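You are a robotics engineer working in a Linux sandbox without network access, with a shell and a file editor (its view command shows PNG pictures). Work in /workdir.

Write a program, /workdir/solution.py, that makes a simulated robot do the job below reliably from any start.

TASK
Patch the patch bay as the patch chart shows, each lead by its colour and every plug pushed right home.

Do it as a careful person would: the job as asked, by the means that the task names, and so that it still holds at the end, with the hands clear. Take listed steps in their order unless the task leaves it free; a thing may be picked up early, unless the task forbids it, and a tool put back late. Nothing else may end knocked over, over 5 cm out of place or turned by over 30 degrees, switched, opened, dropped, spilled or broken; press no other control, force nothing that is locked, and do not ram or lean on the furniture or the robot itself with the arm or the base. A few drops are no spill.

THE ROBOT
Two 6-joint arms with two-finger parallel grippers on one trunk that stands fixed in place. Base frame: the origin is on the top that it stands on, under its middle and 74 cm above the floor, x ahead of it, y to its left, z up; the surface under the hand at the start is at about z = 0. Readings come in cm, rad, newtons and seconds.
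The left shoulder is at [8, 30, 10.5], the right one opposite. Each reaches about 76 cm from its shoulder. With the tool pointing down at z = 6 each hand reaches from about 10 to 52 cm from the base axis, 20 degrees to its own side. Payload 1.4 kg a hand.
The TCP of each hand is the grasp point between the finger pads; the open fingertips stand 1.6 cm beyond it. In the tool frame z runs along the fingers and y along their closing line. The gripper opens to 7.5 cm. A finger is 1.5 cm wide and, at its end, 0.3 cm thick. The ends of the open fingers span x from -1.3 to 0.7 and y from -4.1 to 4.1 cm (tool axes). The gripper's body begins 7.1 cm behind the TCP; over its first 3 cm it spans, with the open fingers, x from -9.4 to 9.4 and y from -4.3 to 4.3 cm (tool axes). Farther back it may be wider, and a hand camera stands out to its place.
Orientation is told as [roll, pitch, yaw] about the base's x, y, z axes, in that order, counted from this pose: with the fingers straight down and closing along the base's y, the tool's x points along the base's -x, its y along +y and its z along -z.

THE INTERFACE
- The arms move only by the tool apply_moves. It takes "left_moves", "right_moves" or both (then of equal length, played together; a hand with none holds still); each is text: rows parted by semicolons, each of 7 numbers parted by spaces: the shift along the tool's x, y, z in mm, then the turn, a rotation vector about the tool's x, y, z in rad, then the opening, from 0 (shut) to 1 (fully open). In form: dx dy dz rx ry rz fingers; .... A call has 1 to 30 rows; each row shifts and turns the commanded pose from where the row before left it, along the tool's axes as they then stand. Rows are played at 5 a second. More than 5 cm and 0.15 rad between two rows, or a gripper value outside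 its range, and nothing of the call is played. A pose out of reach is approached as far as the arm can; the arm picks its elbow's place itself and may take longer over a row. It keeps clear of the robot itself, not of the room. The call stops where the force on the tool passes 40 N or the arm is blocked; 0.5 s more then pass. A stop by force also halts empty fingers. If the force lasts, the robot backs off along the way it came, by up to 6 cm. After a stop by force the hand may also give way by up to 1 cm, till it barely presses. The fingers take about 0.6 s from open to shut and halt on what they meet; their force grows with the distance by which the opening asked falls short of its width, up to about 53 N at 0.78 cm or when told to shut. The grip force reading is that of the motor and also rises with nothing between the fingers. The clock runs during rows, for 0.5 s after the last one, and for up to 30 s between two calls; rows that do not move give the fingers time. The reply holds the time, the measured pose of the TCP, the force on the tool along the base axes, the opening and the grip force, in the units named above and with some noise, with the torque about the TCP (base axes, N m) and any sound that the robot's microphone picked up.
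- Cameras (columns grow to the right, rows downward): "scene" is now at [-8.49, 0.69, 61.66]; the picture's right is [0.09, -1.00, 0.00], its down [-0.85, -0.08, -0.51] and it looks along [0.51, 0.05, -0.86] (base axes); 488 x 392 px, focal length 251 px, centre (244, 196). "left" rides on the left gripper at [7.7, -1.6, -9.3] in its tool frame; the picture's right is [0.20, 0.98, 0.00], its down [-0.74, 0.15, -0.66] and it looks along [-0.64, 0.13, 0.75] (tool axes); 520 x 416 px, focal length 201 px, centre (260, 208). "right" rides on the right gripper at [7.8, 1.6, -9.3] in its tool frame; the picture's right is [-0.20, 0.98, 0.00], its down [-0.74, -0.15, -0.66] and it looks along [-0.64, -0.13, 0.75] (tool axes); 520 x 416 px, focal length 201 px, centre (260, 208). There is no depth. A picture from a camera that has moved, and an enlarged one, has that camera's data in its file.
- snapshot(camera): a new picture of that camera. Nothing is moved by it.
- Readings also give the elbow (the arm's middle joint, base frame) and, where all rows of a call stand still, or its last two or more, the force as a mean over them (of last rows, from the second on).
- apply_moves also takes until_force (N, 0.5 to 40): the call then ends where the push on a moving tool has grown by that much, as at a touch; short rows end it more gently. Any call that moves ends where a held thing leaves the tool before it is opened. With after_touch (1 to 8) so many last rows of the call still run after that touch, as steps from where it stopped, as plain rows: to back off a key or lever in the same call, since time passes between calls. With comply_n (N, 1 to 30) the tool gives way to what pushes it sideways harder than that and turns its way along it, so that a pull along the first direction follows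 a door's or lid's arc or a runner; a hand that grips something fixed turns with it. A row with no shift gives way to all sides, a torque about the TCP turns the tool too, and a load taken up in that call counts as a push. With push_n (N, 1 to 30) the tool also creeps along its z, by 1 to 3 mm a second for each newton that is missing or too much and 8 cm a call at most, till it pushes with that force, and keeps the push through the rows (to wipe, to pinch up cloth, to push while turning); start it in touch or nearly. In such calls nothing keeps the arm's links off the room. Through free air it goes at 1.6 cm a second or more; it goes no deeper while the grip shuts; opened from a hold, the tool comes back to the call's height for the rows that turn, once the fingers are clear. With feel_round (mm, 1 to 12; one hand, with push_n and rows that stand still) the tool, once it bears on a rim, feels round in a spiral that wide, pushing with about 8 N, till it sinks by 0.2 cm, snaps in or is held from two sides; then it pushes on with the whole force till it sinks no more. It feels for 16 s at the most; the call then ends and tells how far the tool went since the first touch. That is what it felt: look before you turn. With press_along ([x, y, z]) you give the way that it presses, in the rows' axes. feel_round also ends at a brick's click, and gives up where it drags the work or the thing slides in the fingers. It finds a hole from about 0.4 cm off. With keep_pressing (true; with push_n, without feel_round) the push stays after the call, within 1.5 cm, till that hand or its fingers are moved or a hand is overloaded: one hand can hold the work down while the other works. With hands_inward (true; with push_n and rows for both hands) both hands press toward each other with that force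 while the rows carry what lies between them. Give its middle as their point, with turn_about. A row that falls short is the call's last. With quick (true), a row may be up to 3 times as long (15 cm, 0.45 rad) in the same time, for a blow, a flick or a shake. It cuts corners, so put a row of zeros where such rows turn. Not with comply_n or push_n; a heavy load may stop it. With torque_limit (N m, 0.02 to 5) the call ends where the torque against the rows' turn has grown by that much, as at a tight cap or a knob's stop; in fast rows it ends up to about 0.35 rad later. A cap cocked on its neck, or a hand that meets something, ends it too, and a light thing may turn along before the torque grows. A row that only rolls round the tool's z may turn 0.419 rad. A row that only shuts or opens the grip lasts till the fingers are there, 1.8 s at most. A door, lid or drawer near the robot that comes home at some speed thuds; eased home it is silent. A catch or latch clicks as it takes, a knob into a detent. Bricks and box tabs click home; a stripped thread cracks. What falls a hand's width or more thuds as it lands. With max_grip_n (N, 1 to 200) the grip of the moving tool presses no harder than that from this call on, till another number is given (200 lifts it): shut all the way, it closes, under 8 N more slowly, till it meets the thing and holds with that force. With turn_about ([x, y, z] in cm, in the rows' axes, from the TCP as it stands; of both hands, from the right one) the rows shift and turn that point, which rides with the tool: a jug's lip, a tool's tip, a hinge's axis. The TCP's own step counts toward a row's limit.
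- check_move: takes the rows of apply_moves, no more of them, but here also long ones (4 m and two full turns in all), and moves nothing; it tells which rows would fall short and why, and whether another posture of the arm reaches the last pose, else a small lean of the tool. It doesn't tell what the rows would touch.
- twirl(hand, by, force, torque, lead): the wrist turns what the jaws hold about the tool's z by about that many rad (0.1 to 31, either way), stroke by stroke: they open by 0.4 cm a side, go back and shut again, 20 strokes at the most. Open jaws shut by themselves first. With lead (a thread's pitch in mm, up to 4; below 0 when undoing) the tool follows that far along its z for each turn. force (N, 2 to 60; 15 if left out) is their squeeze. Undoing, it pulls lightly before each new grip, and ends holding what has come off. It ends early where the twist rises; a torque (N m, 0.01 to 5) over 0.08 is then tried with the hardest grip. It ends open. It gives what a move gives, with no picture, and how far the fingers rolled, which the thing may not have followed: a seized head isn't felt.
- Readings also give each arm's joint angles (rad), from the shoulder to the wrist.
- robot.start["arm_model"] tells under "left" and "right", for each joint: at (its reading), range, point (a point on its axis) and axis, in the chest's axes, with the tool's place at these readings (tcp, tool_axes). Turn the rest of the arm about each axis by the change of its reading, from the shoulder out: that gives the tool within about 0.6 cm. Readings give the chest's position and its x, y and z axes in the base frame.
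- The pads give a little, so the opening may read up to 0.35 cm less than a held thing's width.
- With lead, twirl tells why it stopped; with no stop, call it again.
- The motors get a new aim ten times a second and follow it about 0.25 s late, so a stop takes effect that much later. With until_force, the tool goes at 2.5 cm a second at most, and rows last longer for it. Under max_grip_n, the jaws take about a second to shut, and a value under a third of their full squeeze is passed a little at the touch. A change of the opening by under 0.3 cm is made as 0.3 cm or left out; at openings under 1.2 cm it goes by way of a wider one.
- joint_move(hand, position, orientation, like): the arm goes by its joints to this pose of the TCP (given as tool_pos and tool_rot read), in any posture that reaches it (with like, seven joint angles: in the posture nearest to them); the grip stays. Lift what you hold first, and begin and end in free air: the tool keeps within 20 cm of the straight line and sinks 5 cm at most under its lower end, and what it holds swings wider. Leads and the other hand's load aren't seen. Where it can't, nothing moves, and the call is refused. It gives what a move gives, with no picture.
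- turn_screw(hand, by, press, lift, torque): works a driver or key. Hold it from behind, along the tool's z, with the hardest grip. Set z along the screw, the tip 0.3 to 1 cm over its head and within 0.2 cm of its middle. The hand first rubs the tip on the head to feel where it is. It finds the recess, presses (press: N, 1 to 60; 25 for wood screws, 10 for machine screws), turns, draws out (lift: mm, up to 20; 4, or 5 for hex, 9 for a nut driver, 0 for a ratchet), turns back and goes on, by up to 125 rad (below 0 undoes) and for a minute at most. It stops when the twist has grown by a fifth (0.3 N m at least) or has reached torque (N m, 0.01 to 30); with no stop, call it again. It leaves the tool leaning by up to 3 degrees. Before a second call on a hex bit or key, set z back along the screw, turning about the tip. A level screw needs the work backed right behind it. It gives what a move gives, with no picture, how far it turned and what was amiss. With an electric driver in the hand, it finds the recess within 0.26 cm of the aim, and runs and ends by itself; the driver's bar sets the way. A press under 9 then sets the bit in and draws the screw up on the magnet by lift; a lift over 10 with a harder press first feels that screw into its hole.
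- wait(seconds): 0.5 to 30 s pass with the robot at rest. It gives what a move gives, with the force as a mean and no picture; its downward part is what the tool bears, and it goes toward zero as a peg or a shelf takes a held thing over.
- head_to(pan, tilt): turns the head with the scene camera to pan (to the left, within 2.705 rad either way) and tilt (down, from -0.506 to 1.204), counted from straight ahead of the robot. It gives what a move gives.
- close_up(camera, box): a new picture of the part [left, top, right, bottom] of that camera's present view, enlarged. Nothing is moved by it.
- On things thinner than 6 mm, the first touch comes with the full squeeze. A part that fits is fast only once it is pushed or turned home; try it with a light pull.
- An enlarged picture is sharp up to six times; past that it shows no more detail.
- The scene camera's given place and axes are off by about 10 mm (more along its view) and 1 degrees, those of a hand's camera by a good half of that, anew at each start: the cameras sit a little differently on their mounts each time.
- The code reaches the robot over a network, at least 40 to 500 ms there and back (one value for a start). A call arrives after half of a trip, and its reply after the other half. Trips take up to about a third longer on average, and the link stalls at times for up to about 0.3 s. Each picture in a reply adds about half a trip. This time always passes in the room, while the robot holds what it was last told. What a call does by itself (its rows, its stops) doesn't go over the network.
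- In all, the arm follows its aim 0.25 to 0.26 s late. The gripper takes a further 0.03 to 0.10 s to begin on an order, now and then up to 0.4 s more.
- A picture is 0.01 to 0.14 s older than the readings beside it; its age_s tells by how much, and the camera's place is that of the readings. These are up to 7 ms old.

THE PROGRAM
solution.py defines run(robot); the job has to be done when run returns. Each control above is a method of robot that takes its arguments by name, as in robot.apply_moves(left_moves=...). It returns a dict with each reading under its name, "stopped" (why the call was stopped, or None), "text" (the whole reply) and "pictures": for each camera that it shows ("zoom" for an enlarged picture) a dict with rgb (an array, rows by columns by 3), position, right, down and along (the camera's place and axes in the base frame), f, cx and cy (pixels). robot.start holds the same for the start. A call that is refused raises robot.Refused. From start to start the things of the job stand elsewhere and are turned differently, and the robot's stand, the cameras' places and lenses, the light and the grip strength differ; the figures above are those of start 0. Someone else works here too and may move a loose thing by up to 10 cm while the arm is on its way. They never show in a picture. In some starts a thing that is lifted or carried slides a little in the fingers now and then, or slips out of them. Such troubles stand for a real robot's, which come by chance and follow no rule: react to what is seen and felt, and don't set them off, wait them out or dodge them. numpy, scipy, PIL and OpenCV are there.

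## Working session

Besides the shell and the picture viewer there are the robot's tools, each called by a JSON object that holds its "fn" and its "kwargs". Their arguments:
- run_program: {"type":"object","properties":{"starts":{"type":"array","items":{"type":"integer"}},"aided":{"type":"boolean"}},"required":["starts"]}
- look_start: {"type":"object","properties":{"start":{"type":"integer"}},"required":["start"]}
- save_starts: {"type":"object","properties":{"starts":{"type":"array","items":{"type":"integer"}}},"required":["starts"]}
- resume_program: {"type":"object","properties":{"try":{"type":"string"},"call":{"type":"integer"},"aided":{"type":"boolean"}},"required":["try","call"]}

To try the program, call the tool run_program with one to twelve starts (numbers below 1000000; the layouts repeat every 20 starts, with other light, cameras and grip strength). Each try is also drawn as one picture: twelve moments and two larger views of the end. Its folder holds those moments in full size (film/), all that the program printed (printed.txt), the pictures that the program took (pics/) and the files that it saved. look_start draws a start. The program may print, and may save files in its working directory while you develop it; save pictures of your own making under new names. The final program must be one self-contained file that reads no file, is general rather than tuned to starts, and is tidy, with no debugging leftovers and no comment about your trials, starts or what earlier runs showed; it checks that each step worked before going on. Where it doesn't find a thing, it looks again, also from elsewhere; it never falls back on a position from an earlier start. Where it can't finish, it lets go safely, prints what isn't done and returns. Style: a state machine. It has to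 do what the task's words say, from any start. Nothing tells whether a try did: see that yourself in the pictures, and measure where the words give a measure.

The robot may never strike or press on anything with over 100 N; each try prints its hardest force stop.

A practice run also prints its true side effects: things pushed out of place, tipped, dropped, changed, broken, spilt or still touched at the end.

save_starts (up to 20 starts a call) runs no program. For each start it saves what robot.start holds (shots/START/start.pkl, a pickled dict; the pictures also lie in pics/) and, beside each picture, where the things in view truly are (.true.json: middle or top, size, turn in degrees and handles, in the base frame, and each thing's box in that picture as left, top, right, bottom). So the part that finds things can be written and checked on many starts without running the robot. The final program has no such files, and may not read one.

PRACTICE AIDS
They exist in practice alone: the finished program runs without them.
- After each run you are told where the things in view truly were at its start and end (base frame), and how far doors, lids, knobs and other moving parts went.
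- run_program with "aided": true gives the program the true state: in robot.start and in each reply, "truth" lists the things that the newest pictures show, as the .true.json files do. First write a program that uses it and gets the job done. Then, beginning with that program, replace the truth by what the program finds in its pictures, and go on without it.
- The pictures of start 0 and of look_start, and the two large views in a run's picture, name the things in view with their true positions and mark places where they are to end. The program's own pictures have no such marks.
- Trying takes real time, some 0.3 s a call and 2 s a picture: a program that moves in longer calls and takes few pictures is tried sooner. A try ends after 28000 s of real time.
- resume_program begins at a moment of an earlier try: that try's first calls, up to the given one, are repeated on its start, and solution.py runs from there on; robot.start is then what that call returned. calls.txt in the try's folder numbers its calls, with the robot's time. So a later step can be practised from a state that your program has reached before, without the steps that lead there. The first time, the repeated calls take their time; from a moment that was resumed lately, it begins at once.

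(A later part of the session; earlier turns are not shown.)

```bash
cd /workdir; ls -R runs/003_start0; cat runs/003_start0/calls.txt; cut -c1-900 runs/003_start0/printed.txt | head -120
```

```text
runs/003_start0:
calls.txt
film
film.png
pics
printed.txt
solution.py

runs/003_start0/film:
00_0s.png
01_0s.png
02_0s.png
03_5s.png
04_5s.png
05_5s.png
06_5s.png
07_5s.png
08_5s.png
09_6s.png
10_6s.png
11_6s.png

runs/003_start0/pics:
000_left.json
000_left.png
000_right.json
000_right.png
000_scene.json
000_scene.png
001_zoom.json
001_zoom.png
002_zoom.json
002_zoom.png
003_zoom.json
003_zoom.png
004_zoom.json
004_zoom.png
006_left.json
006_left.png
010_left.json
010_left.png
011_zoom.json
011_zoom.png
1 0.1 s close_up
2 0.3 s close_up
3 0.5 s close_up
4 0.7 s close_up
5 1.8 s apply_moves
6 1.9 s snapshot
7 2.1 s check_move
8 3.2 s apply_moves
9 4.8 s apply_moves
10 4.9 s snapshot
11 5.1 s close_up
12 6.3 s wait
['Refused', 'start']
3.75 times; it has an f, cx and cy of its own {'zoom': {'position': array([-8.49,  0.69, 61.66]), 'right': array([ 0.0903, -0.9959,  0.    ]), 'down': array([-0.8547, -0.0775, -0.5134]), 'along': array([ 0.5113,  0.0464, -0.8582]), 'f': 941.9, 'cx': 183.9, 'cy': 321.8, 'age_s': 0.029, 'rgb': (392, 488, 3)}}
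[{'name': 'red lead', 'centre': [45.4, 23.0, 0.3], 'corners': [[39.1, 21.2, 0.7], [47.5, 17.0, 0.2], [49.9, 25.1, 0.2], [44.4, 28.5, 0.2]], 'top_z': 0.7}, {'name': 'red plug', 'centre': [35.0, 24.9, 0.7], 'size': [1.4, 1.4, 7.2], 'yaw': -80.0, 'tilt': 90, 'foot_top_z': [0.0, 1.4]}, {'name': 'red plug', 'centre': [35.7, 20.6, 0.7], 'size': [1.4, 1.4, 7.2], 'yaw': -80.0, 'tilt': 90, 'foot_top_z': [0.0, 1.4]}, {'name': 'blue lead', 'centre': [33.9, 16.0, 0.3], 'corners': [[25.7, 17.6, 0.7], [38.7, 11.6, 0.2], [40.5, 14.4, 0.2], [27.6, 21.5, 0.7]], 'top_z': 0.7}, {'name': 'blue plug', 'centre': [24.6, 23.0, 0.7], 'size': [1.4, 1.4, 7.2], 'yaw': -116.0, 'tilt': 90, 'foot_top_z': [0.0, 1.4]}, {'name': 'blue plug', 'centre': [22.7, 19.1, 0.7], 'size': [1.4, 1.4, 7.2], 'yaw': -116.0, 'tilt': 90, 'foot_top_z': [0.0, 1.4]}, {'name': 'yellow lead', 'centre': [27.5, -20.2, 0.3], 'corners': [[19.3, -
2.79 times; it has an f, cx and cy of its own
2.97 times; it has an f, cx and cy of its own
2.19 times; it has an f, cx and cy of its own
clock: 1.8
left_tool_pos: [39.58, 29.54, 15.02]
left_tool_rot: [-0.008, 0.007, 0.005]
left_force: [-10.0, -0.2, -5.6]
left_torque: [-0.02, -0.1, 0.05]
left_finger_gap: 0.0
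left_grip_force: 35.2
left_joint angles: [0.009, 0.445, 0.0, 1.18, 1.524, 1.562, 0.012]
left_elbow: [19.31, 29.89, 34.31]
left hand out of reach, approached as far as the arm can: row 2 (row 2: joint 4 at its end (1 is at the shoulder); short by 0.4 cm and 0.0 rad)
right_tool_pos: [39.59, -29.48, 12.06]
right_tool_rot: [0.007, 0.035, 0.0]
right_force: [-0.1, -0.9, -0.1]
right_torque: [0.01, 0.01, 0.0]
right_finger_gap: 7.5
right_grip_force: 0.0
right_joint angles: [0.01, 0.457, 0.0, 1.286, 1.433, 1.562, 0.009]
right_elbow: [19.72, -29.89, 34.19]
left joints allow a turn about the tool's z of: [2.094, -2.094]
chest position: [0.0, -0.0, 10.49]
chest axes: [[1.0, 0.0, 0.0], [0.0, 1.0, 0.0], [0.0, 0.0, 1.0]]
head pan, tilt: [0.091, 1.031] ['stopped', 'text', 'clock', 'left_tool_pos', 'left_tool_rot', 'left_force', 'left_torque', 'left_finger_gap', 'left_grip_force', 'left_joint angles', 'left_elbow', 'left hand out of reach, approached as far as the arm can', 'right_tool_pos', 'right_tool_rot', 'right_force', 'right_torque', 'right_finger_gap', 'right_grip_force', 'right_joint angles', 'right_elbow', "left joints allow a turn about the tool's z of", 'chest position', 'chest axes', 'head pan, tilt', 'truth', 'pictures'] []
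taken ['stopped', 'text', 'taken', 'truth', 'pictures']
left hand would fall short: row 1, 2 (row 1: joint 4 at its end (1 is at the shoulder); short by 18.0 cm and 0.0 rad; no clear posture reaches the last pose from here) ['stopped', 'text', 'left hand would fall short', 'truth', 'pictures']
clock: 3.2
left_tool_pos: [39.45, 22.67, 14.95]
left_tool_rot: [-0.012, 0.003, 0.0]
left_force: [-6.4, 1.1, -3.7]
left_torque: [-0.01, -0.04, -0.07]
left_finger_gap: 0.0
left_grip_force: 34.9
left_joint angles: [0.187, 0.464, 0.0, 1.152, 1.525, 1.559, 0.187]
left_elbow: [19.6, 27.42, 34.1]
left hand out of reach, approached as far as the arm can: row 2 (row 2: joint 4 at its end (1 is at the shoulder); short by 3.0 cm and 0.0 rad)
right_tool_pos: [39.59, -29.49, 12.06]
right_tool_rot: [0.007, 0.035, 0.0]
right_force: [-0.5, -0.2, 0.7]
right_torque: [0.01, 0.01, -0.02]
right_finger_gap: 7.5
right_grip_force: 0.0
right_joint angles: [0.009, 0.457, 0.0, 1.286, 1.433, 1.564, 0.009]
right_elbow: [19.59, -29.91, 34.19]
left joints allow a turn about the tool's z of: [2.269, -1.92]
chest position: [0.0, -0.0, 10.49]
chest axes: [[1.0, 0.0, 0.0], [0.0, 1.0, 0.0], [0.0, 0.0, 1.0]]
head pan, tilt: [0.091, 1.031] ['stopped', 'text', 'clock', 'left_tool_pos', 'left_tool_rot', 'left_force', 'left_torque', 'left_finger_gap', 'left_grip_force', 'left_joint angles', 'left_elbow', 'left hand out of reach, approached as far as the arm can', 'right_tool_pos', 'right_tool_rot', 'right_force', 'right_torque', 'right_finger_gap', 'right_grip_force', 'right_joint angles', 'right_elbow', "left joints allow a turn about the tool's z of", 'chest position', 'chest axes', 'head pan, tilt', 'truth', 'pictures'] []
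clock: 4.8
left_tool_pos: [24.82, 22.35, 15.03]
left_tool_rot: [-0.014, 0.007, 0.002]
left_force: [4.3, 0.1, 2.9]
left_torque: [0.01, 0.05, -0.09]
left_finger_gap: 0.0
left_grip_force: 34.8
left_joint angles: [0.307, -0.099, 0.0, 1.82, 1.422, 1.555, 0.311]
left_elbow: [5.41, 30.2, 36.78]
right_tool_pos: [39.59, -29.48, 12.06]
right_tool_rot: [0.007, 0.035, 0.0]
right_force: [0.4, -0.6, 0.3]
right_torque: [0.0, -0.03, 0.03]
right_finger_gap: 7.5
right_grip_force: 0.0
right_joint angles: [0.01, 0.457, 0.0, 1.286, 1.433, 1.562, 0.009]
right_elbow: [19.69, -29.91, 34.19]
left joints allow a turn about the tool's z of: [2.618, -1.745]
chest position: [0.0, -0.0, 10.49]
chest axes: [[1.0, 0.0, 0.0], [0.0, 1.0, 0.0], [0.0, 0.0, 1.0]]
head pan, tilt: [0.091, 1.031] ['stopped', 'text', 'clock', 'left_tool_pos', 'left_tool_rot', 'left_force', 'left_torque', 'left_finger_gap', 'left_grip_force', 'left_joint angles', 'left_elbow', 'right_tool_pos', 'right_tool_rot', 'right_force', 'right_torque', 'right_finger_gap', 'right_grip_force', 'right_joint angles', 'right_elbow', "left joints allow a turn about the tool's z of", 'chest position', 'chest axes', 'head pan, tilt', 'truth', 'pictures'] []
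taken ['stopped', 'text', 'taken', 'truth', 'pictures']
2.45 times; it has an f, cx and cy of its own
clock: 6.3
left_tool_pos: [24.81, 22.35, 15.03]
left_tool_rot: [-0.014, 0.007, 0.002]
left_force: [4.0, -0.3, 3.0]
left_mean force: [3.07, 0.02, 2.48]
left_torque: [-0.03, 0.05, -0.01]
left_finger_gap: 0.0
left_grip_force: 34.5
left_joint angles: [0.307, -0.099, 0.0, 1.82, 1.424, 1.555, 0.309]
left_elbow: [5.41, 30.2, 36.78]
right_tool_pos: [39.59, -29.48, 12.06]
right_tool_rot: [0.007, 0.035, 0.0]
right_force: [-0.1, 0.7, -0.5]
right_mean force: [-0.01, 0.08, 0.09]
right_torque: [0.0, -0.03, -0.01]
right_finger_gap: 7.5
right_grip_force: 0.0
right_joint angles: [0.01, 0.457, 0.0, 1.286, 1.433, 1.562, 0.009]
right_elbow: [19.69, -29.91, 34.19]
chest position: [0.0, -0.0, 10.49]
chest axes: [[1.0, 0.0, 0.0], [0.0, 1.0, 0.0], [0.0, 0.0, 1.0]]
head pan, tilt: [0.091, 1.031]
8.305704116821289
```

```bash
cd /workdir; cat > mt.py <<'E'
#!/usr/bin/env python3
"""mt.py out cols scale files... : montage"""
import sys, cv2, numpy as np, os
out, cols, sc = sys.argv[1], int(sys.argv[2]), float(sys.argv[3])
ims=[]
for f in sys.argv[4:]:
    im=cv2.imread(f)
    im=cv2.resize(im,None,fx=sc,fy=sc,interpolation=cv2.INTER_AREA if sc<1 else cv2.INTER_CUBIC)
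    cv2.putText(im,os.path.basename(f)[:-4],(3,14),0,0.45,(0,255,255),1)
    ims.append(im)
H=max(i.shape[0] for i in ims); W=max(i.shape[1] for i in ims)
rows=(len(ims)+cols-1)//cols
M=np.zeros((rows*H,cols*W,3),np.uint8)
for k,i in enumerate(ims):
    M[(k//cols)*H:(k//cols)*H+i.shape[0],(k%cols)*W:(k%cols)*W+i.shape[1]]=i
cv2.imwrite(out,M)
E
chmod +x mt.py; ./mt.py v/a.png 3 1.2 runs/003_start0/pics/00[1234]_zoom.png runs/003_start0/pics/006_left.png runs/003_start0/pics/010_left.png
```

```text
(no output)
```

View /workdir/v/a.png

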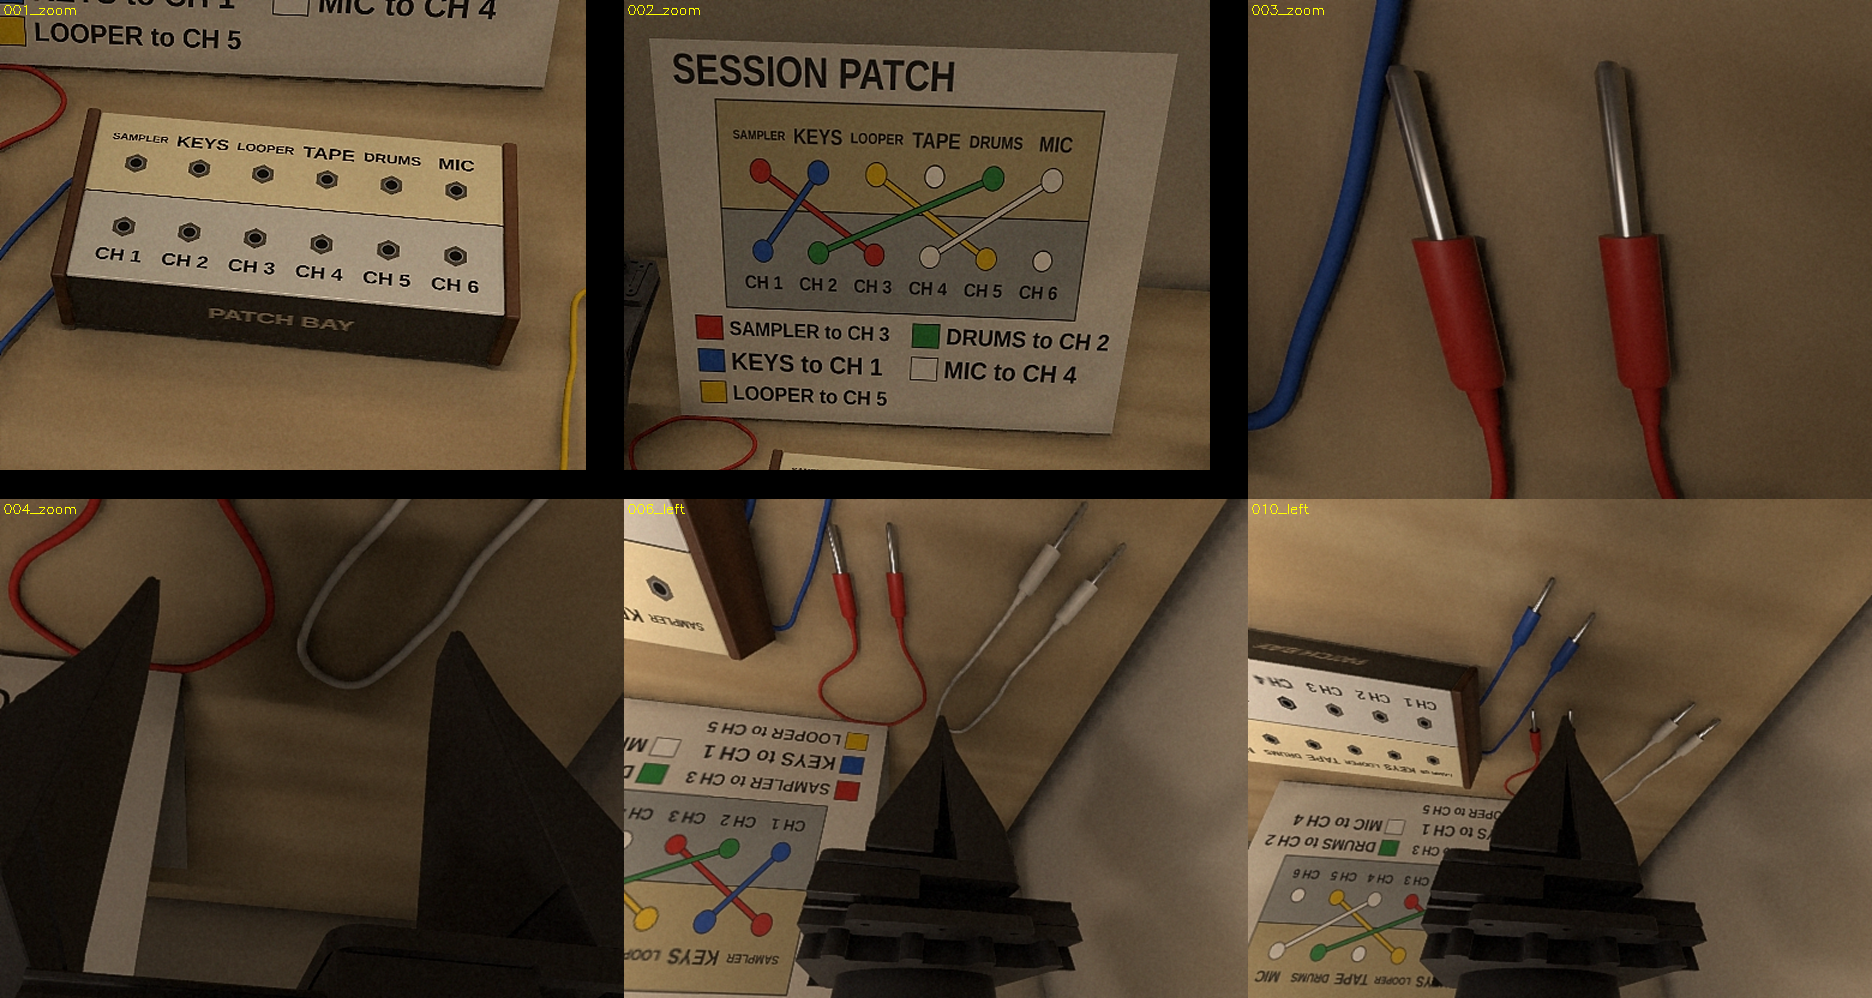

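View /workdir/runs/003_start0/film.png

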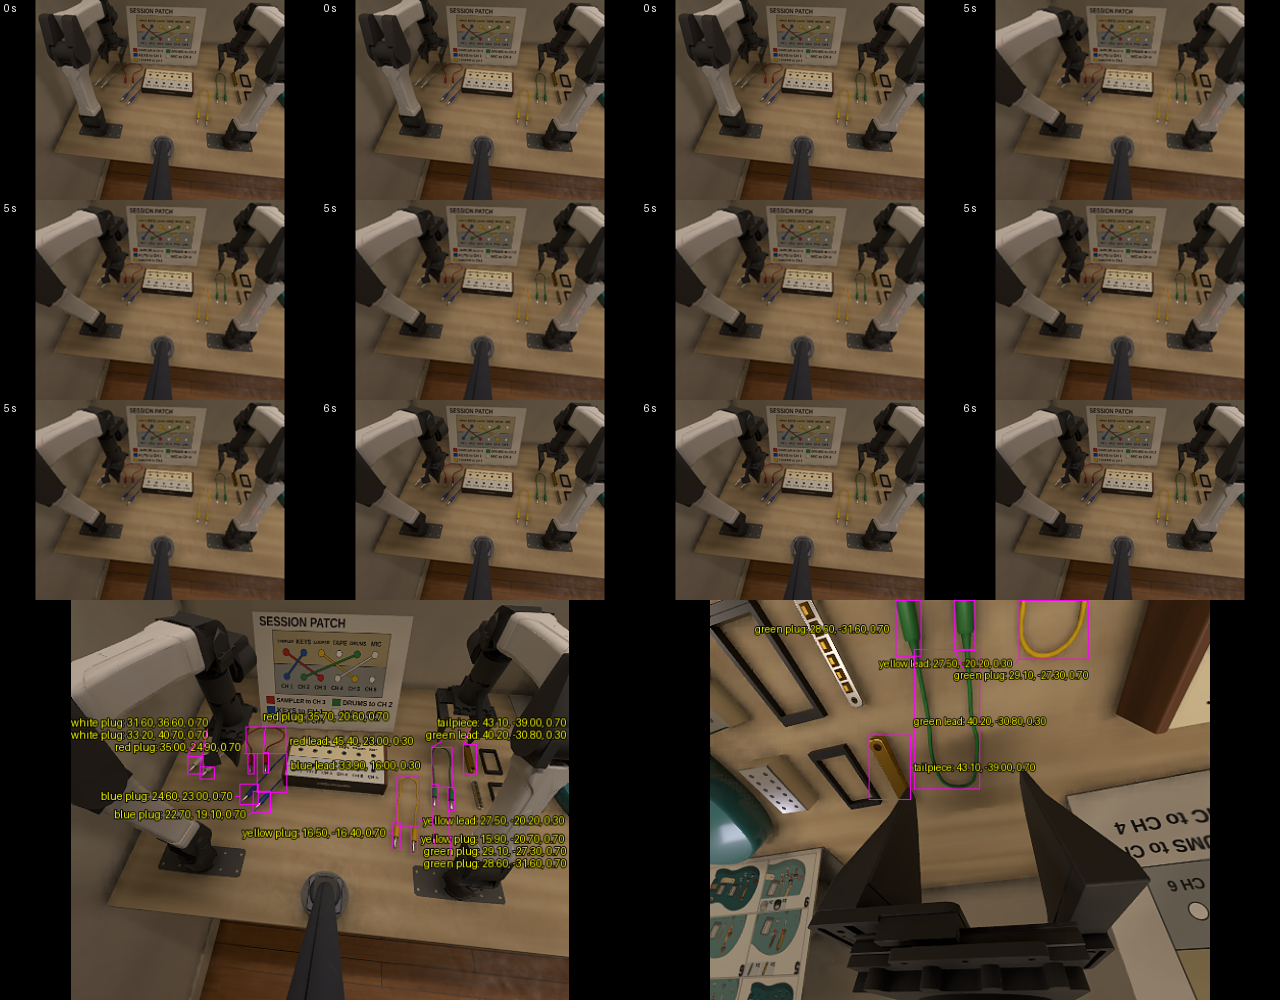

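```bash
cd /workdir; cat > kin.py <<'E'
import numpy as np, pickle
from scipy.spatial.transform import Rotation as Rot
def rv(v): return Rot.from_rotvec(v).as_matrix()
R0=np.diag([-1.,1,-1])
J=[0,1,3,4,5,6]
class Kin:
    def __init__(s,m,chest):
        s.at=np.array(m['at'])[J]; s.rng=np.array(m['range'])[J]
        s.pt=np.array(m['point'])[J]+chest; s.ax=np.array(m['axis'])[J]
        s.ax/=np.linalg.norm(s.ax,axis=1)[:,None]
        s.tcp=np.array(m['tcp'])+chest
        U,_,V=np.linalg.svd(np.array(m['tool_axes']).T); s.R=U@V
    def fk(s,q,full=False):
        R=np.eye(3); t=np.zeros(3); P=[];A=[]
        for i in range(6):
            P.append(R@s.pt[i]+t); A.append(R@s.ax[i])
            Ri=rv(s.ax[i]*(q[i]-s.at[i])); t=t+R@(s.pt[i]-Ri@s.pt[i]); R=R@Ri
        if full: return R@s.tcp+t,R@s.R,np.array(P),np.array(A)
        return R@s.tcp+t,R@s.R
    def ik(s,p,R,q0,it=60):
        q=np.array(q0,float)
        for k in range(it):
            pp,RR,P,A=s.fk(q,True)
            e=np.r_[p-pp,15*Rot.from_matrix(R@RR.T).as_rotvec()]
            if np.linalg.norm(e)<0.01: break
            Jm=np.vstack([np.cross(A,pp-P).T,15*A.T])
            dq=Jm.T@np.linalg.solve(Jm@Jm.T+0.5*np.eye(6),e)
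            q+=dq*min(1,0.4/np.abs(dq).max())
        return q,np.linalg.norm(e)
def load(s=0):
    d=pickle.load(open(f'/workdir/shots/{s}/start.pkl','rb'))
    return d,{h:Kin(d['arm_model'][h],np.array(d['chest position'])) for h in('left','right')}
if __name__=='__main__':
    d,K=load()
    np.set_printoptions(precision=3,suppress=True)
    for h in K:
        k=K[h]
        print(k.fk(k.at)[0],d[h+'_tool_pos'],Rot.from_matrix(k.fk(k.at)[1]@R0.T).as_euler('xyz'),d[h+'_tool_rot'])
        q=np.array([0,0,np.pi/2,0,np.pi/2,0])
        p,R,P,A=k.fk(q,True); print(p,R,P,A,sep='\n')
    print(K['left'].fk([0.307, -0.099, 1.82, 1.424, 1.555, 0.309]))
    for s in range(20):
        d,K=load(s); p,R,P,A=K['left'].fk(np.array([0,0,np.pi/2,0,np.pi/2,0]),True); print(p,P[0],P[3], d['pictures']['scene']['position'],d['pictures']['scene']['f'],d['pictures']['left']['f'],d['pictures']['right']['f'])
E
python3 kin.py
```

```text
[39.72 29.53 11.32] [39.72, 29.52, 11.34] [-0.008  0.017  0.005] [-0.009, 0.016, 0.005]
[56.521 29.997 38.498]
[[-0.  0.  1.]
 [ 0.  1. -0.]
 [-1.  0. -0.]]
[[ 6.    30.     6.4  ]
 [ 8.    29.996 10.49 ]
 [ 8.001 29.999 36.895]
 [32.495 29.996 42.894]
 [39.891 29.997 46.846]
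 [43.426 30.003 42.893]]
[[ 0.  0. -1.]
 [-0.  1.  0.]
 [-0.  1. -0.]
 [-0.  1.  0.]
 [-0. -0.  1.]
 [-1.  0.  0.]]
[ 39.58 -29.53  12.04] [39.59, -29.51, 12.06] [0.007 0.035 0.   ] [0.007, 0.035, 0.0]
[ 56.533 -30.002  38.491]
[[ 0.  0.  1.]
 [-0.  1. -0.]
 [-1. -0.  0.]]
[[  6.    -30.      6.4  ]
 [  8.    -29.998  10.49 ]
 [  7.999 -29.994  36.89 ]
 [ 32.504 -29.993  42.895]
 [ 39.9   -29.996  46.845]
 [ 43.43  -29.996  42.896]]
[[ 0.  0.  1.]
 [-0.  1.  0.]
 [-0.  1. -0.]
 [-0.  1. -0.]
 [ 0. -0. -1.]
 [ 1. -0.  0.]]
(array([24.809, 22.357, 15.043]), array([[-1.   , -0.002, -0.008],
       [-0.002,  1.   , -0.014],
       [ 0.008, -0.014, -1.   ]]))
[56.521 29.997 38.498] [ 6.  30.   6.4] [32.495 29.996 42.894] [-8.49  0.69 61.66] 250.9 201.4 201.4
[56.528 30.008 38.498] [ 5.99 30.01  6.41] [32.492 30.003 42.907] [-7.43  0.05 62.83] 246.9 201.4 201.4
[56.548 30.013 38.479] [ 6.01 30.01  6.39] [32.511 30.006 42.885] [-8.3   0.7  61.86] 216.1 201.4 201.4
[56.527 29.988 38.505] [ 6.   29.99  6.41] [32.497 29.99  42.904] [-8.2  -0.12 61.93] 202.2 201.4 201.4
[56.533 29.989 38.504] [ 6.   29.99  6.41] [32.499 29.988 42.902] [-9.15 -1.1  61.11] 185.7 201.4 201.4
[56.516 29.999 38.492] [ 5.98 30.    6.39] [32.479 29.995 42.889] [-8.57 -0.34 61.56] 212.3 201.4 201.4
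[56.542 30.011 38.505] [ 6.01 30.01  6.41] [32.506 30.002 42.904] [-9.22  1.54 61.13] 189.4 201.4 201.4
[56.505 29.995 38.502] [ 5.99 30.    6.4 ] [32.484 29.994 42.892] [-9.18  1.27 61.13] 211.7 201.4 201.4
[56.512 29.992 38.492] [ 5.99 29.99  6.4 ] [32.486 29.989 42.887] [-6.75 -0.09 63.84] 188.5 201.4 201.4
[56.521 30.005 38.496] [ 5.99 30.01  6.4 ] [32.487 30.006 42.892] [-7.98  2.33 62.55] 198.3 201.4 201.4
[56.513 29.984 38.536] [ 5.99 29.99  6.43] [32.482 29.983 42.93 ] [-8.94  1.16 61.31] 192.0 201.4 201.4
[56.534 30.011 38.509] [ 6.01 30.01  6.42] [32.506 30.012 42.91 ] [-8.11  0.14 62.02] 212.9 201.4 201.4
[56.547 29.991 38.494] [ 6.01 29.99  6.41] [32.511 29.985 42.903] [-8.14  1.28 62.1 ] 192.1 201.4 201.4
[56.532 29.982 38.518] [ 6.   29.99  6.43] [32.501 29.99  42.923] [-7.25  0.48 63.07] 188.9 201.4 201.4
[56.538 30.012 38.516] [ 6.   30.01  6.42] [32.501 30.009 42.918] [-8.33  0.61 61.81] 250.2 201.4 201.4
[56.54  30.006 38.507] [ 6.01 30.01  6.42] [32.513 30.006 42.908] [-9.24  0.6  60.99] 186.3 201.4 201.4
[56.526 30.003 38.484] [ 6.  30.   6.4] [32.501 30.003 42.888] [-8.08  0.82 62.09] 241.5 201.4 201.4
[56.542 29.995 38.504] [ 6.01 30.    6.41] [32.509 29.997 42.91 ] [-8.25  1.09 61.95] 247.4 201.4 201.4
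[56.523 29.991 38.5  ] [ 6.   29.99  6.41] [32.501 29.989 42.901] [-8.39  0.72 61.77] 236.2 201.4 201.4
[56.541 30.016 38.481] [ 6.01 30.01  6.39] [32.514 30.012 42.882] [-8.25  1.52 62.03] 197.3 201.4 201.4
```

```bash
cd /workdir; cat > kin2.py <<'E'
import numpy as np
from kin import *
L1=26.4; FX,FZ=24.5,6.0; L2=np.hypot(FX,FZ); L4=7.4; LT=16.63
RNG=np.array([[-2.583,3.019],[-1.536,2.059],[0.035,3.054],[-1.536,1.536],[0.035,3.107],[-2.059,2.059]])
def ik(hand,p,R):
    sg=1 if hand=='left' else -1
    z=R[:,2]; W=p-LT*z-np.array([6,30*sg,10.5])
    az=np.arctan2(W[1],W[0]); er=np.array([np.cos(az),np.sin(az),0]); et=np.array([-er[1],er[0],0])
    zr,zt=z@er,z@et
    pit=np.arctan2(-z[2],zr)
    j5=np.arcsin(np.clip(zt,-1,1))
    r=np.hypot(W[0],W[1])-2-L4*np.cos(pit); h=W[2]+L4*np.sin(pit)
    D=np.hypot(r,h)
    c=(D*D+L1*L1-L2*L2)/(2*D*L1)
    if abs(c)>1: return None,-(D-L1-L2)/25 if D>30 else -1
    a1=np.arctan2(h,r)+np.arccos(c)
    q2=np.pi/2-a1
    fr,fh=r-L1*np.cos(a1),h-L1*np.sin(a1)
    fp=np.arctan2(FZ,FX)-np.arctan2(fh,fr)
    q3=fp-q2+np.pi/2
    q4=pit-fp
    n=-np.sin(pit)*er-np.cos(pit)*np.array([0,0,1.])
    y0=np.cross(z,n)
    q6=np.arctan2(R[:,0]@y0,R[:,0]@n)
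    q=np.array([-sg*az,q2,q3,q4,np.pi/2+sg*j5,-sg*q6])
    return q,min((q-RNG[:,0]).min(),(RNG[:,1]-q).min())
def grasp(yaw,a):
    d=np.array([np.cos(yaw),np.sin(yaw),0]); up=np.array([0,0,1.])
    z=np.sin(a)*d-np.cos(a)*up; x=np.cos(a)*d+np.sin(a)*up
    return np.c_[x,np.cross(z,x),z]
if __name__=='__main__':
    d,K=load(); np.set_printoptions(precision=3,suppress=True)
    for h in K:
        q=np.array([0.4,0.3,1.4,0.9,1.2,0.5]); print(ik(h,*K[h].fk(q)))
    print('max a by tip yaw (left arm), margin .1')
    yaws=range(0,360,15)
    print(' '*12,' '.join(f'{y:3d}' for y in yaws))
    for p in [(15,0),(20,0),(20,10),(15,15),(25,20),(35,20),(42,20),(20,30),(30,30),(40,30),(30,45),(42,43),(20,-10),(20,-20)]:
        o=[]
        for y in yaws:
            ok=[a for a in range(-30,66,5) if ik('left',np.r_[p,1.0],grasp(np.radians(y),np.radians(a)))[1]>0.1]
            o.append(f'{max(ok):3d}' if ok else '  .')
        print(f'{str(p):12s}',' '.join(o))
    print('insertion: min beta by heading')
    hs=range(-120,61,15)
    print(' '*16,' '.join(f'{y:4d}' for y in hs))
    for p in [(32,10),(32,0),(32,-10),(40,10),(40,0),(40,-10),(43,-12)]:
      for z in (7,13):
        o=[]
        for y in hs:
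            ok=[a for a in range(0,66,5) if ik('left',np.r_[p,z],grasp(np.radians(y+180),-np.radians(a)))[1]>0.1]
            o.append(f'{min(ok):4d}' if ok else '   .')
        print(f'{str(p):12s}{z:4d}',' '.join(o))
E
python3 kin2.py
```

```text
(array([0.456, 0.148, 1.643, 0.791, 1.229, 0.551]), np.float64(0.7450502084657947))
(array([0.456, 0.148, 1.644, 0.791, 1.229, 0.551]), np.float64(0.7454527740468526))
max a by tip yaw (left arm), margin .1
               0  15  30  45  60  75  90 105 120 135 150 165 180 195 210 225 240 255 270 285 300 315 330 345
(15, 0)       65  65  50  40  30  25  25  25  25  25  30  40  50  65  65  65   .   .   .   .   .   .   .  65
(20, 0)       65  65  60  45  35  25  25  20  20  25  25  30  40  55  65  65  65   .   .   .   .   .   .   .
(20, 10)      65  65  65  60  50  40  35  35  30  35  35  40  45  55  65  65  65  65   .   .   .   .   .   .
(15, 15)      65  65  65  65  55  50  45  45  40  40  45  50  55  65  65  65  65  65   .   .   .   .   .  65
(25, 20)       .  65  65  65  65  60  50  45  40  35  35  35  40  45  50  60  65  65  65  65   .   .   .   .
(35, 20)       .   .   .  65  65  60  45  35  30  25  25  25  25  30  35  40  55  65  65  65   .   .   .   .
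(42, 20)       .   .   .  65  65  60  40  30  20  20  15  15  15  20  25  30  40  60  65  65   .   .   .   .
(20, 30)       .   .  40  65  65  65  65  65  60  55  50  50  45  50  50  55  60  65  65  65  65  65  40   .
(30, 30)       .   .   .  65  65  65  65  60  50  40  35  35  35  35  35  40  50  60  65  65  65  65   .   .
(40, 30)       .   .   .   .  65  65  65  45  35  25  25  20  20  20  25  25  35  45  65  65  65   .   .   .
(30, 45)       .   .   .   .   .   .  65  65  65  55  45  35  30  30  25  30  30  35  40  50  65  65  65   .
(42, 43)       .   .   .   .   .   .  65  65  45  30  25  20  15  15  15  15  20  25  35  55  65  65   .   .
(20, -10)     65  60  35  20  15  10  10  10  10  10  15  20  25  45  65  65   .   .   .   .   .   .   .   .
(20, -20)     65   . -10  -5  -5  -5  -5  -5  -5  -5  -5  -5 -10   .  65   .   .   .   .   .   .   .   .   .
insertion: min beta by heading
                 -120 -105  -90  -75  -60  -45  -30  -15    0   15   30   45   60
(32, 10)       7    0    0    0    0    0    0    0    0    0    0    0    0    0
(32, 10)      13    0    0    0    0    0    0    0    0    0    0    0    0    0
(32, 0)        7    0    0    0    0    0    0    0    0    0    0    0    0    0
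(32, 0)       13    5    5    5    5    5    5    5    5    5    5   10    .    .
(32, -10)      7    5    5    5    5    5    5    5    5    5   10    .    .    .
(32, -10)     13   25   15   15   10   10   10   15   15   20   35    .    .    .
(40, 10)       7    0    0    0    0    0    0    0    0    0    0    0    0    0
(40, 10)      13    .    5    5    5    5    5    5    5    5    5    5    5    .
(40, 0)        7    0    0    0    0    0    0    0    0    0    0    0    0    0
(40, 0)       13    .   15   10   10   10   10   10   10   10   15   25    .    .
(40, -10)      7   30   20   15   10   10   10   10   15   15   25    .    .    .
(40, -10)     13   55   30   25   20   20   20   20   20   25   40    .    .    .
(43, -12)      7   65   30   25   20   20   20   20   20   25   40    .    .    .
(43, -12)     13    .   40   30   25   25   25   25   30   35   55    .    .    .
```

```bash
cd /workdir; sed -i 's/W=p-LT\*z-np/W=p-LT*z-4.395*R[:,0]-np/' kin2.py; python3 kin2.py
cat > lib0.py <<'E'
import numpy as np, time
from scipy.spatial.transform import Rotation as Rot
R0=np.diag([-1.,1,-1])
def rv(v): return Rot.from_rotvec(v).as_matrix()
def tool(yaw,pitch):
    """heading yaw (deg), fingers pitched outward by pitch (deg)"""
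    return rv([0,0,np.radians(yaw)])@rv([0,-np.radians(pitch),0])@R0
class Arm:
    def __init__(s,robot,hand):
        s.robot,s.hand=robot,hand; s.take(robot.start); s.open=1.0
    def take(s,r):
        s.r=r; s.p=np.array(r[s.hand+'_tool_pos']); s.R=Rot.from_euler('xyz',r[s.hand+'_tool_rot']).as_matrix()@R0
    def rows(s,p,R,step=3.0,turn=0.12,n=1):
        w=Rot.from_matrix(s.R.T@R).as_rotvec(); d=np.array(p)-s.p
        n=max(n,int(np.ceil(np.linalg.norm(d)/step)),int(np.ceil(np.linalg.norm(w)/turn)))
        out=[];Rc=s.R
        for i in range(n):
            out.append(np.r_[Rc.T@d/n*10,w/n,s.open]); Rc=Rc@rv(w/n)
        return out
    def play(s,rows,**k):
        r=s.robot.apply_moves(**{s.hand+'_moves':';'.join(' '.join(f'{x:.4f}' for x in r) for r in rows)},**k)
        s.take(r); return r
    def go(s,p,R=None,step=3.0,turn=0.12,n=1,**k):
        R=s.R if R is None else R
        rows=s.rows(p,R,step,turn,n)
        for i in range(0,len(rows),30): r=s.play(rows[i:i+30],**k)
        s.show('go',p,R); return r
    def grip(s,o,**k):
        s.open=o; r=s.play([np.r_[np.zeros(6),o]]*2,**k); s.show('grip'); return r
    def show(s,t,p=None,R=None):
        r=s.r;h=s.hand
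        e='' if p is None else f' err {np.round(s.p-p,2)} {np.round(np.degrees(Rot.from_matrix(s.R@R.T).as_rotvec()),1)}'
        ex=[l for l in r['text'].split('\n') if not any(l.startswith(x) for x in ('clock','left_','right_','chest','head','left joints','right joints'))]
        print(f"{r['clock']:.1f} {h} {t} p {s.p}{e} F {r[h+'_force']} gap {r[h+'_finger_gap']} {r[h+'_grip_force']} q {r[h+'_joint angles']} {r['stopped']} {ex}")
def zoom(robot,cam,pic,P,half):
    d=np.array(P)-pic['position']; z=d@pic['along']
    u=pic['cx']+pic['f']*(d@pic['right'])/z; v=pic['cy']+pic['f']*(d@pic['down'])/z
    h=half*pic['f']/z; H,W=pic['rgb'].shape[:2]
    return robot.close_up(camera=cam,box=[int(max(0,u-h*W/H)),int(max(0,v-h)),int(min(W,u+h*W/H)),int(min(H,v+h))])
E
cat > t.py <<'E'
def run(robot):
    L=Arm(robot,'left'); Rr=Arm(robot,'right'); sc=robot.start['pictures']['scene']
    L.play([np.r_[np.zeros(6),1]]*2); L.show('zero')
    L.play([np.r_[np.zeros(6),1]]*2); L.show('zero')
    L.go([28,22,14],tool(0,15))
    L.go([22,2,13],tool(-90,0))
    for i in range(3): L.play([np.r_[np.zeros(6),1]]*2); L.show('zero')
    for i in range(6): L.play([np.r_[1,np.zeros(5),1]]); L.show('+1x')
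    for i in range(6): L.play([np.r_[-1,np.zeros(5),1]]); L.show('-1x')
    for i in range(6): L.play([np.r_[0,1,np.zeros(4),1]]); L.show('+1y')
    for i in range(6): L.play([np.r_[0,-1,np.zeros(4),1]]); L.show('-1y')
    for i in range(6): L.play([np.r_[0,0,1,np.zeros(3),1]]); L.show('+1z')
    for i in range(6): L.play([np.r_[0,0,-1,np.zeros(3),1]]); L.show('-1z')
    L.go([24,0,14],tool(-90,0)@rv([0.9,0,0])); 
    zoom(robot,'scene',sc,L.p-8*L.R[:,2],16)
    L.go([24,0,14],tool(-90,0)@rv([-0.5,0,0])); 
    zoom(robot,'scene',sc,L.p-8*L.R[:,2],16)
    L.go([24,0,18],tool(-90,90)); 
    zoom(robot,'scene',sc,L.p-8*L.R[:,2],16)
    L.grip(0.19)
    zoom(robot,'scene',sc,L.p-8*L.R[:,2],16)
    L.go([26,0,25],tool(-70,90)@rv([0,0,1.0])); 
    zoom(robot,'scene',sc,L.p-8*L.R[:,2],16)
    L.go([26,0,25],tool(-70,90)@rv([0,0,-1.0])); 
    zoom(robot,'scene',sc,L.p-8*L.R[:,2],16)
E
cat lib0.py t.py > solution.py
```

```text
(array([0.4, 0.3, 1.4, 0.9, 1.2, 0.5]), np.float64(0.6361638408550037))
(array([0.4  , 0.3  , 1.401, 0.899, 1.2  , 0.5  ]), np.float64(0.6365813943314049))
max a by tip yaw (left arm), margin .1
               0  15  30  45  60  75  90 105 120 135 150 165 180 195 210 225 240 255 270 285 300 315 330 345
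(15, 0)       65  65  55  40  30  25  20  20  20  25  30  35  50  65  65  65  55   .   .   .   .   .   .  65
(20, 0)       65  65  60  45  30  25  20  20  20  20  25  30  40  55  65  65  65   .   .   .   .   .   .  65
(20, 10)      65  65  65  65  55  45  35  35  30  30  35  40  45  55  65  65  65  65   .   .   .   .   .  65
(15, 15)      65  65  65  65  60  55  50  45  45  45  50  55  60  65  65  65  65  65  30   .   .   .   .  65
(25, 20)       .  65  65  65  65  65  55  45  40  40  35  40  40  45  55  65  65  65  65  65   .   .   .   .
(35, 20)       .   .  65  65  65  65  50  35  30  25  25  20  25  25  30  40  55  65  65  65   .   .   .   .
(42, 20)       .   .   .  65  65  60  40  25  20  15  15  10  15  15  20  25  40  60  65  65   .   .   .   .
(20, 30)       .   .  65  65  65  65  65  65  65  60  55  55  50  55  55  60  65  65  65  65  65  65  65   .
(30, 30)       .   .   .  65  65  65  65  60  50  40  35  35  35  35  35  40  50  60  65  65  65  65   .   .
(40, 30)       .   .   .   .  65  65  65  45  35  25  20  20  15  20  20  25  35  45  65  65  65   .   .   .
(30, 45)       .   .   .   .   .   .  65  65  65  55  45  35  30  25  25  25  30  35  40  55  65  65  65  65
(42, 43)       .   .   .   .   .  65  65  65  45  30  20  15  10  10  10  10  15  20  35  55  65  65   .   .
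(20, -10)     65  60  35  20  10   5   5   5   5   5  10  15  25  45  65  65   .   .   .   .   .   .   .  55
(20, -20)     65   . -20 -15 -15 -15 -15 -15 -15 -15 -15 -15 -20   .  65  60   .   .   .   .   .   .   .  55
insertion: min beta by heading
                 -120 -105  -90  -75  -60  -45  -30  -15    0   15   30   45   60
(32, 10)       7    0    0    0    0    0    0    0    0    0    0    0    0    0
(32, 10)      13    0    0    0    0    0    0    0    0    0    0    0    0    0
(32, 0)        7    0    0    0    0    0    0    0    0    0    0    0    0    0
(32, 0)       13   10   10   10   10   10   10   10   10   10   10   15    .    .
(32, -10)      7   15   10   10   10   10   10   10   10   10   15    .    .    0
(32, -10)     13   30   25   20   20   20   20   20   20   25   45    .    .    .
(40, 10)       7    0    0    0    0    0    0    0    0    0    0    0    0    0
(40, 10)      13    .   10   10   10   10   10   10   10   10   10   10   10    .
(40, 0)        7    0    5    5    5    5    5    5    5    5    5    5    0    0
(40, 0)       13    .   25   20   15   15   15   15   15   15   20   35    .    .
(40, -10)      7   40   25   25   20   20   20   20   20   25   35    .    .    .
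(40, -10)     13   65   40   30   30   25   25   30   30   35   50    .    .    .
(43, -12)      7    .   40   35   30   30   30   30   30   35   50    .    .    .
(43, -12)     13    .   50   40   35   35   35   35   40   45   60    .    .    .
```

{"fn": "run_program", "kwargs": {"starts": [0]}}

```text
start 0: the program ran to its end; ended at 56 s after 55 calls; force stops 0; side effects: none; picture: runs/004_start0/film.png
truly, at the start (base frame, cm): red lead middle [45.4, 23.0, 0.3]; red plug middle [35.0, 24.9, 0.7], turned -80.0 degrees; red plug middle [35.7, 20.6, 0.7], turned -80.0 degrees; blue lead middle [33.9, 16.0, 0.3]; blue plug middle [24.6, 23.0, 0.7], turned -116.0 degrees; blue plug middle [22.7, 19.1, 0.7], turned -116.0 degrees; yellow lead middle [27.5, -20.2, 0.3]; yellow plug middle [16.5, -16.4, 0.7], turned -98.0 degrees; yellow plug middle [15.9, -20.7, 0.7], turned -98.0 degrees; green lead middle [40.2, -30.8, 0.3]; green plug middle [29.1, -27.3, 0.7], turned -97.0 degrees; green plug middle [28.6, -31.6, 0.7], turned -97.0 degrees; white lead middle [43.0, 34.5, 0.3]; white plug middle [33.2, 40.7, 0.7], turned -111.0 degrees; white plug middle [31.6, 36.6, 0.7], turned -111.0 degrees; tailpiece middle [43.1, -39.0, 0.7], turned -90.0 degrees
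truly, at the end (base frame, cm): red lead middle [45.4, 23.0, 0.3]; red plug middle [35.0, 24.9, 0.7], turned -80.0 degrees; red plug middle [35.7, 20.6, 0.7], turned -80.0 degrees; blue lead middle [33.9, 16.0, 0.3]; blue plug middle [24.6, 23.0, 0.7], turned -116.0 degrees; blue plug middle [22.7, 19.1, 0.7], turned -116.0 degrees; yellow lead middle [27.5, -20.2, 0.3]; yellow plug middle [16.5, -16.4, 0.7], turned -98.0 degrees; yellow plug middle [15.9, -20.7, 0.7], turned -98.0 degrees; green lead middle [40.2, -30.8, 0.3]; green plug middle [29.1, -27.3, 0.7], turned -97.0 degrees; green plug middle [28.6, -31.6, 0.7], turned -97.0 degrees; white lead middle [43.0, 34.5, 0.3]; white plug middle [33.2, 40.7, 0.7], turned -111.0 degrees; white plug middle [31.6, 36.6, 0.7], turned -111.0 degrees; tailpiece middle [43.1, -39.0, 0.7], turned -90.0 degrees
 left +1z p [22.35  2.19 12.58] F [3.0, -4.3, 3.0] gap 7.5 0.1 q [1.108, 0.346, 0.0, 1.417, 1.379, 1.588, -0.459] None []
33.1 left +1z p [22.34  2.21 12.53] F [0.1, -0.3, 0.2] gap 7.5 0.0 q [1.108, 0.346, 0.0, 1.419, 1.379, 1.588, -0.459] None []
33.9 left +1z p [22.34  2.18 12.47] F [0.3, -1.6, 2.0] gap 7.5 0.1 q [1.108, 0.346, 0.0, 1.421, 1.375, 1.588, -0.459] None []
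34.7 left +1z p [22.32  2.24 12.35] F [0.2, 0.8, 1.1] gap 7.5 0.0 q [1.11, 0.346, 0.0, 1.426, 1.374, 1.588, -0.459] None []
35.5 left +1z p [22.31  2.22 12.23] F [1.3, -2.8, 2.7] gap 7.5 0.2 q [1.11, 0.346, 0.0, 1.431, 1.368, 1.588, -0.459] None []
36.4 left -1z p [22.3   2.23 12.23] F [1.4, -1.4, 0.7] gap 7.5 0.0 q [1.11, 0.346, 0.0, 1.429, 1.37, 1.588, -0.459] None []
37.2 left -1z p [22.29  2.24 12.24] F [0.3, 0.4, 0.5] gap 7.5 0.1 q [1.11, 0.346, 0.0, 1.429, 1.37, 1.588, -0.459] None []
38.1 left -1z p [22.29  2.25 12.24] F [-0.1, 1.2, -0.5] gap 7.5 0.1 q [1.11, 0.346, 0.0, 1.429, 1.372, 1.588, -0.459] None []
38.9 left -1z p [22.29  2.25 12.24] F [0.2, 1.0, -1.3] gap 7.5 0.1 q [1.11, 0.346, 0.0, 1.429, 1.372, 1.588, -0.459] None []
39.8 left -1z p [22.27  2.26 12.26] F [-1.4, 3.2, -2.3] gap 7.5 0.0 q [1.11, 0.346, 0.0, 1.429, 1.372, 1.588, -0.459] None []
40.6 left -1z p [22.29  2.26 12.39] F [-1.3, 4.0, -3.2] gap 7.5 0.0 q [1.11, 0.346, 0.0, 1.424, 1.377, 1.588, -0.459] None []
41.8 left go p [22.35  1.74 12.92] err [-1.65  1.74 -1.08] [ -0.1 -40.6   0.3] F [1.2, 0.9, -0.5] gap 7.5 0.0 q [1.03, 0.456, 0.0, 1.262, 1.522, 1.405, -0.546] None ['left hand out of reach, approached as far as the arm can: row 3 (row 3: joint 4 at its end (1 is at the shoulder); short by 0.5 cm and 0.105 rad)']
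43.9 left go p [24.07 -0.03 13.59] err [ 0.07 -0.03 -0.41] [ 1.1  1.3 -0.5] F [2.3, -6.1, 2.3] gap 7.5 0.1 q [1.279, 0.307, 0.0, 1.506, 1.194, 2.032, -0.337] None []
47.5 left go p [24.09 -0.06 18.67] err [ 0.09 -0.06  0.67] [-0.9 -1.3  0.8] F [0.1, -1.1, 1.7] gap 7.5 0.1 q [0.646, -0.346, 0.0, 2.688, -0.798, 0.661, -0.002] None []
49.1 left grip p [ 2.404e+01 -1.000e-02  1.850e+01] F [-0.4, -0.8, 0.2] gap 1.45 0.0 q [0.642, -0.34, 0.0, 2.691, -0.808, 0.653, 0.0] None []
51.8 left go p [25.95  0.08 23.78] err [-0.05  0.08 -1.22] [ 1.   2.  -0.6] F [0.8, 0.6, -1.8] gap 1.45 0.0 q [0.953, -0.606, 0.0, 2.627, -0.421, 1.29, -0.983] None []
56.1 left go p [25.98 -0.11 26.31] err [-0.02 -0.11  1.31] [-1.  -2.   0.4] F [0.2, -0.1, 4.3] gap 1.45 0.1 q [0.644, -0.468, 0.0, 2.519, -0.511, 0.998, 0.991] None []
```

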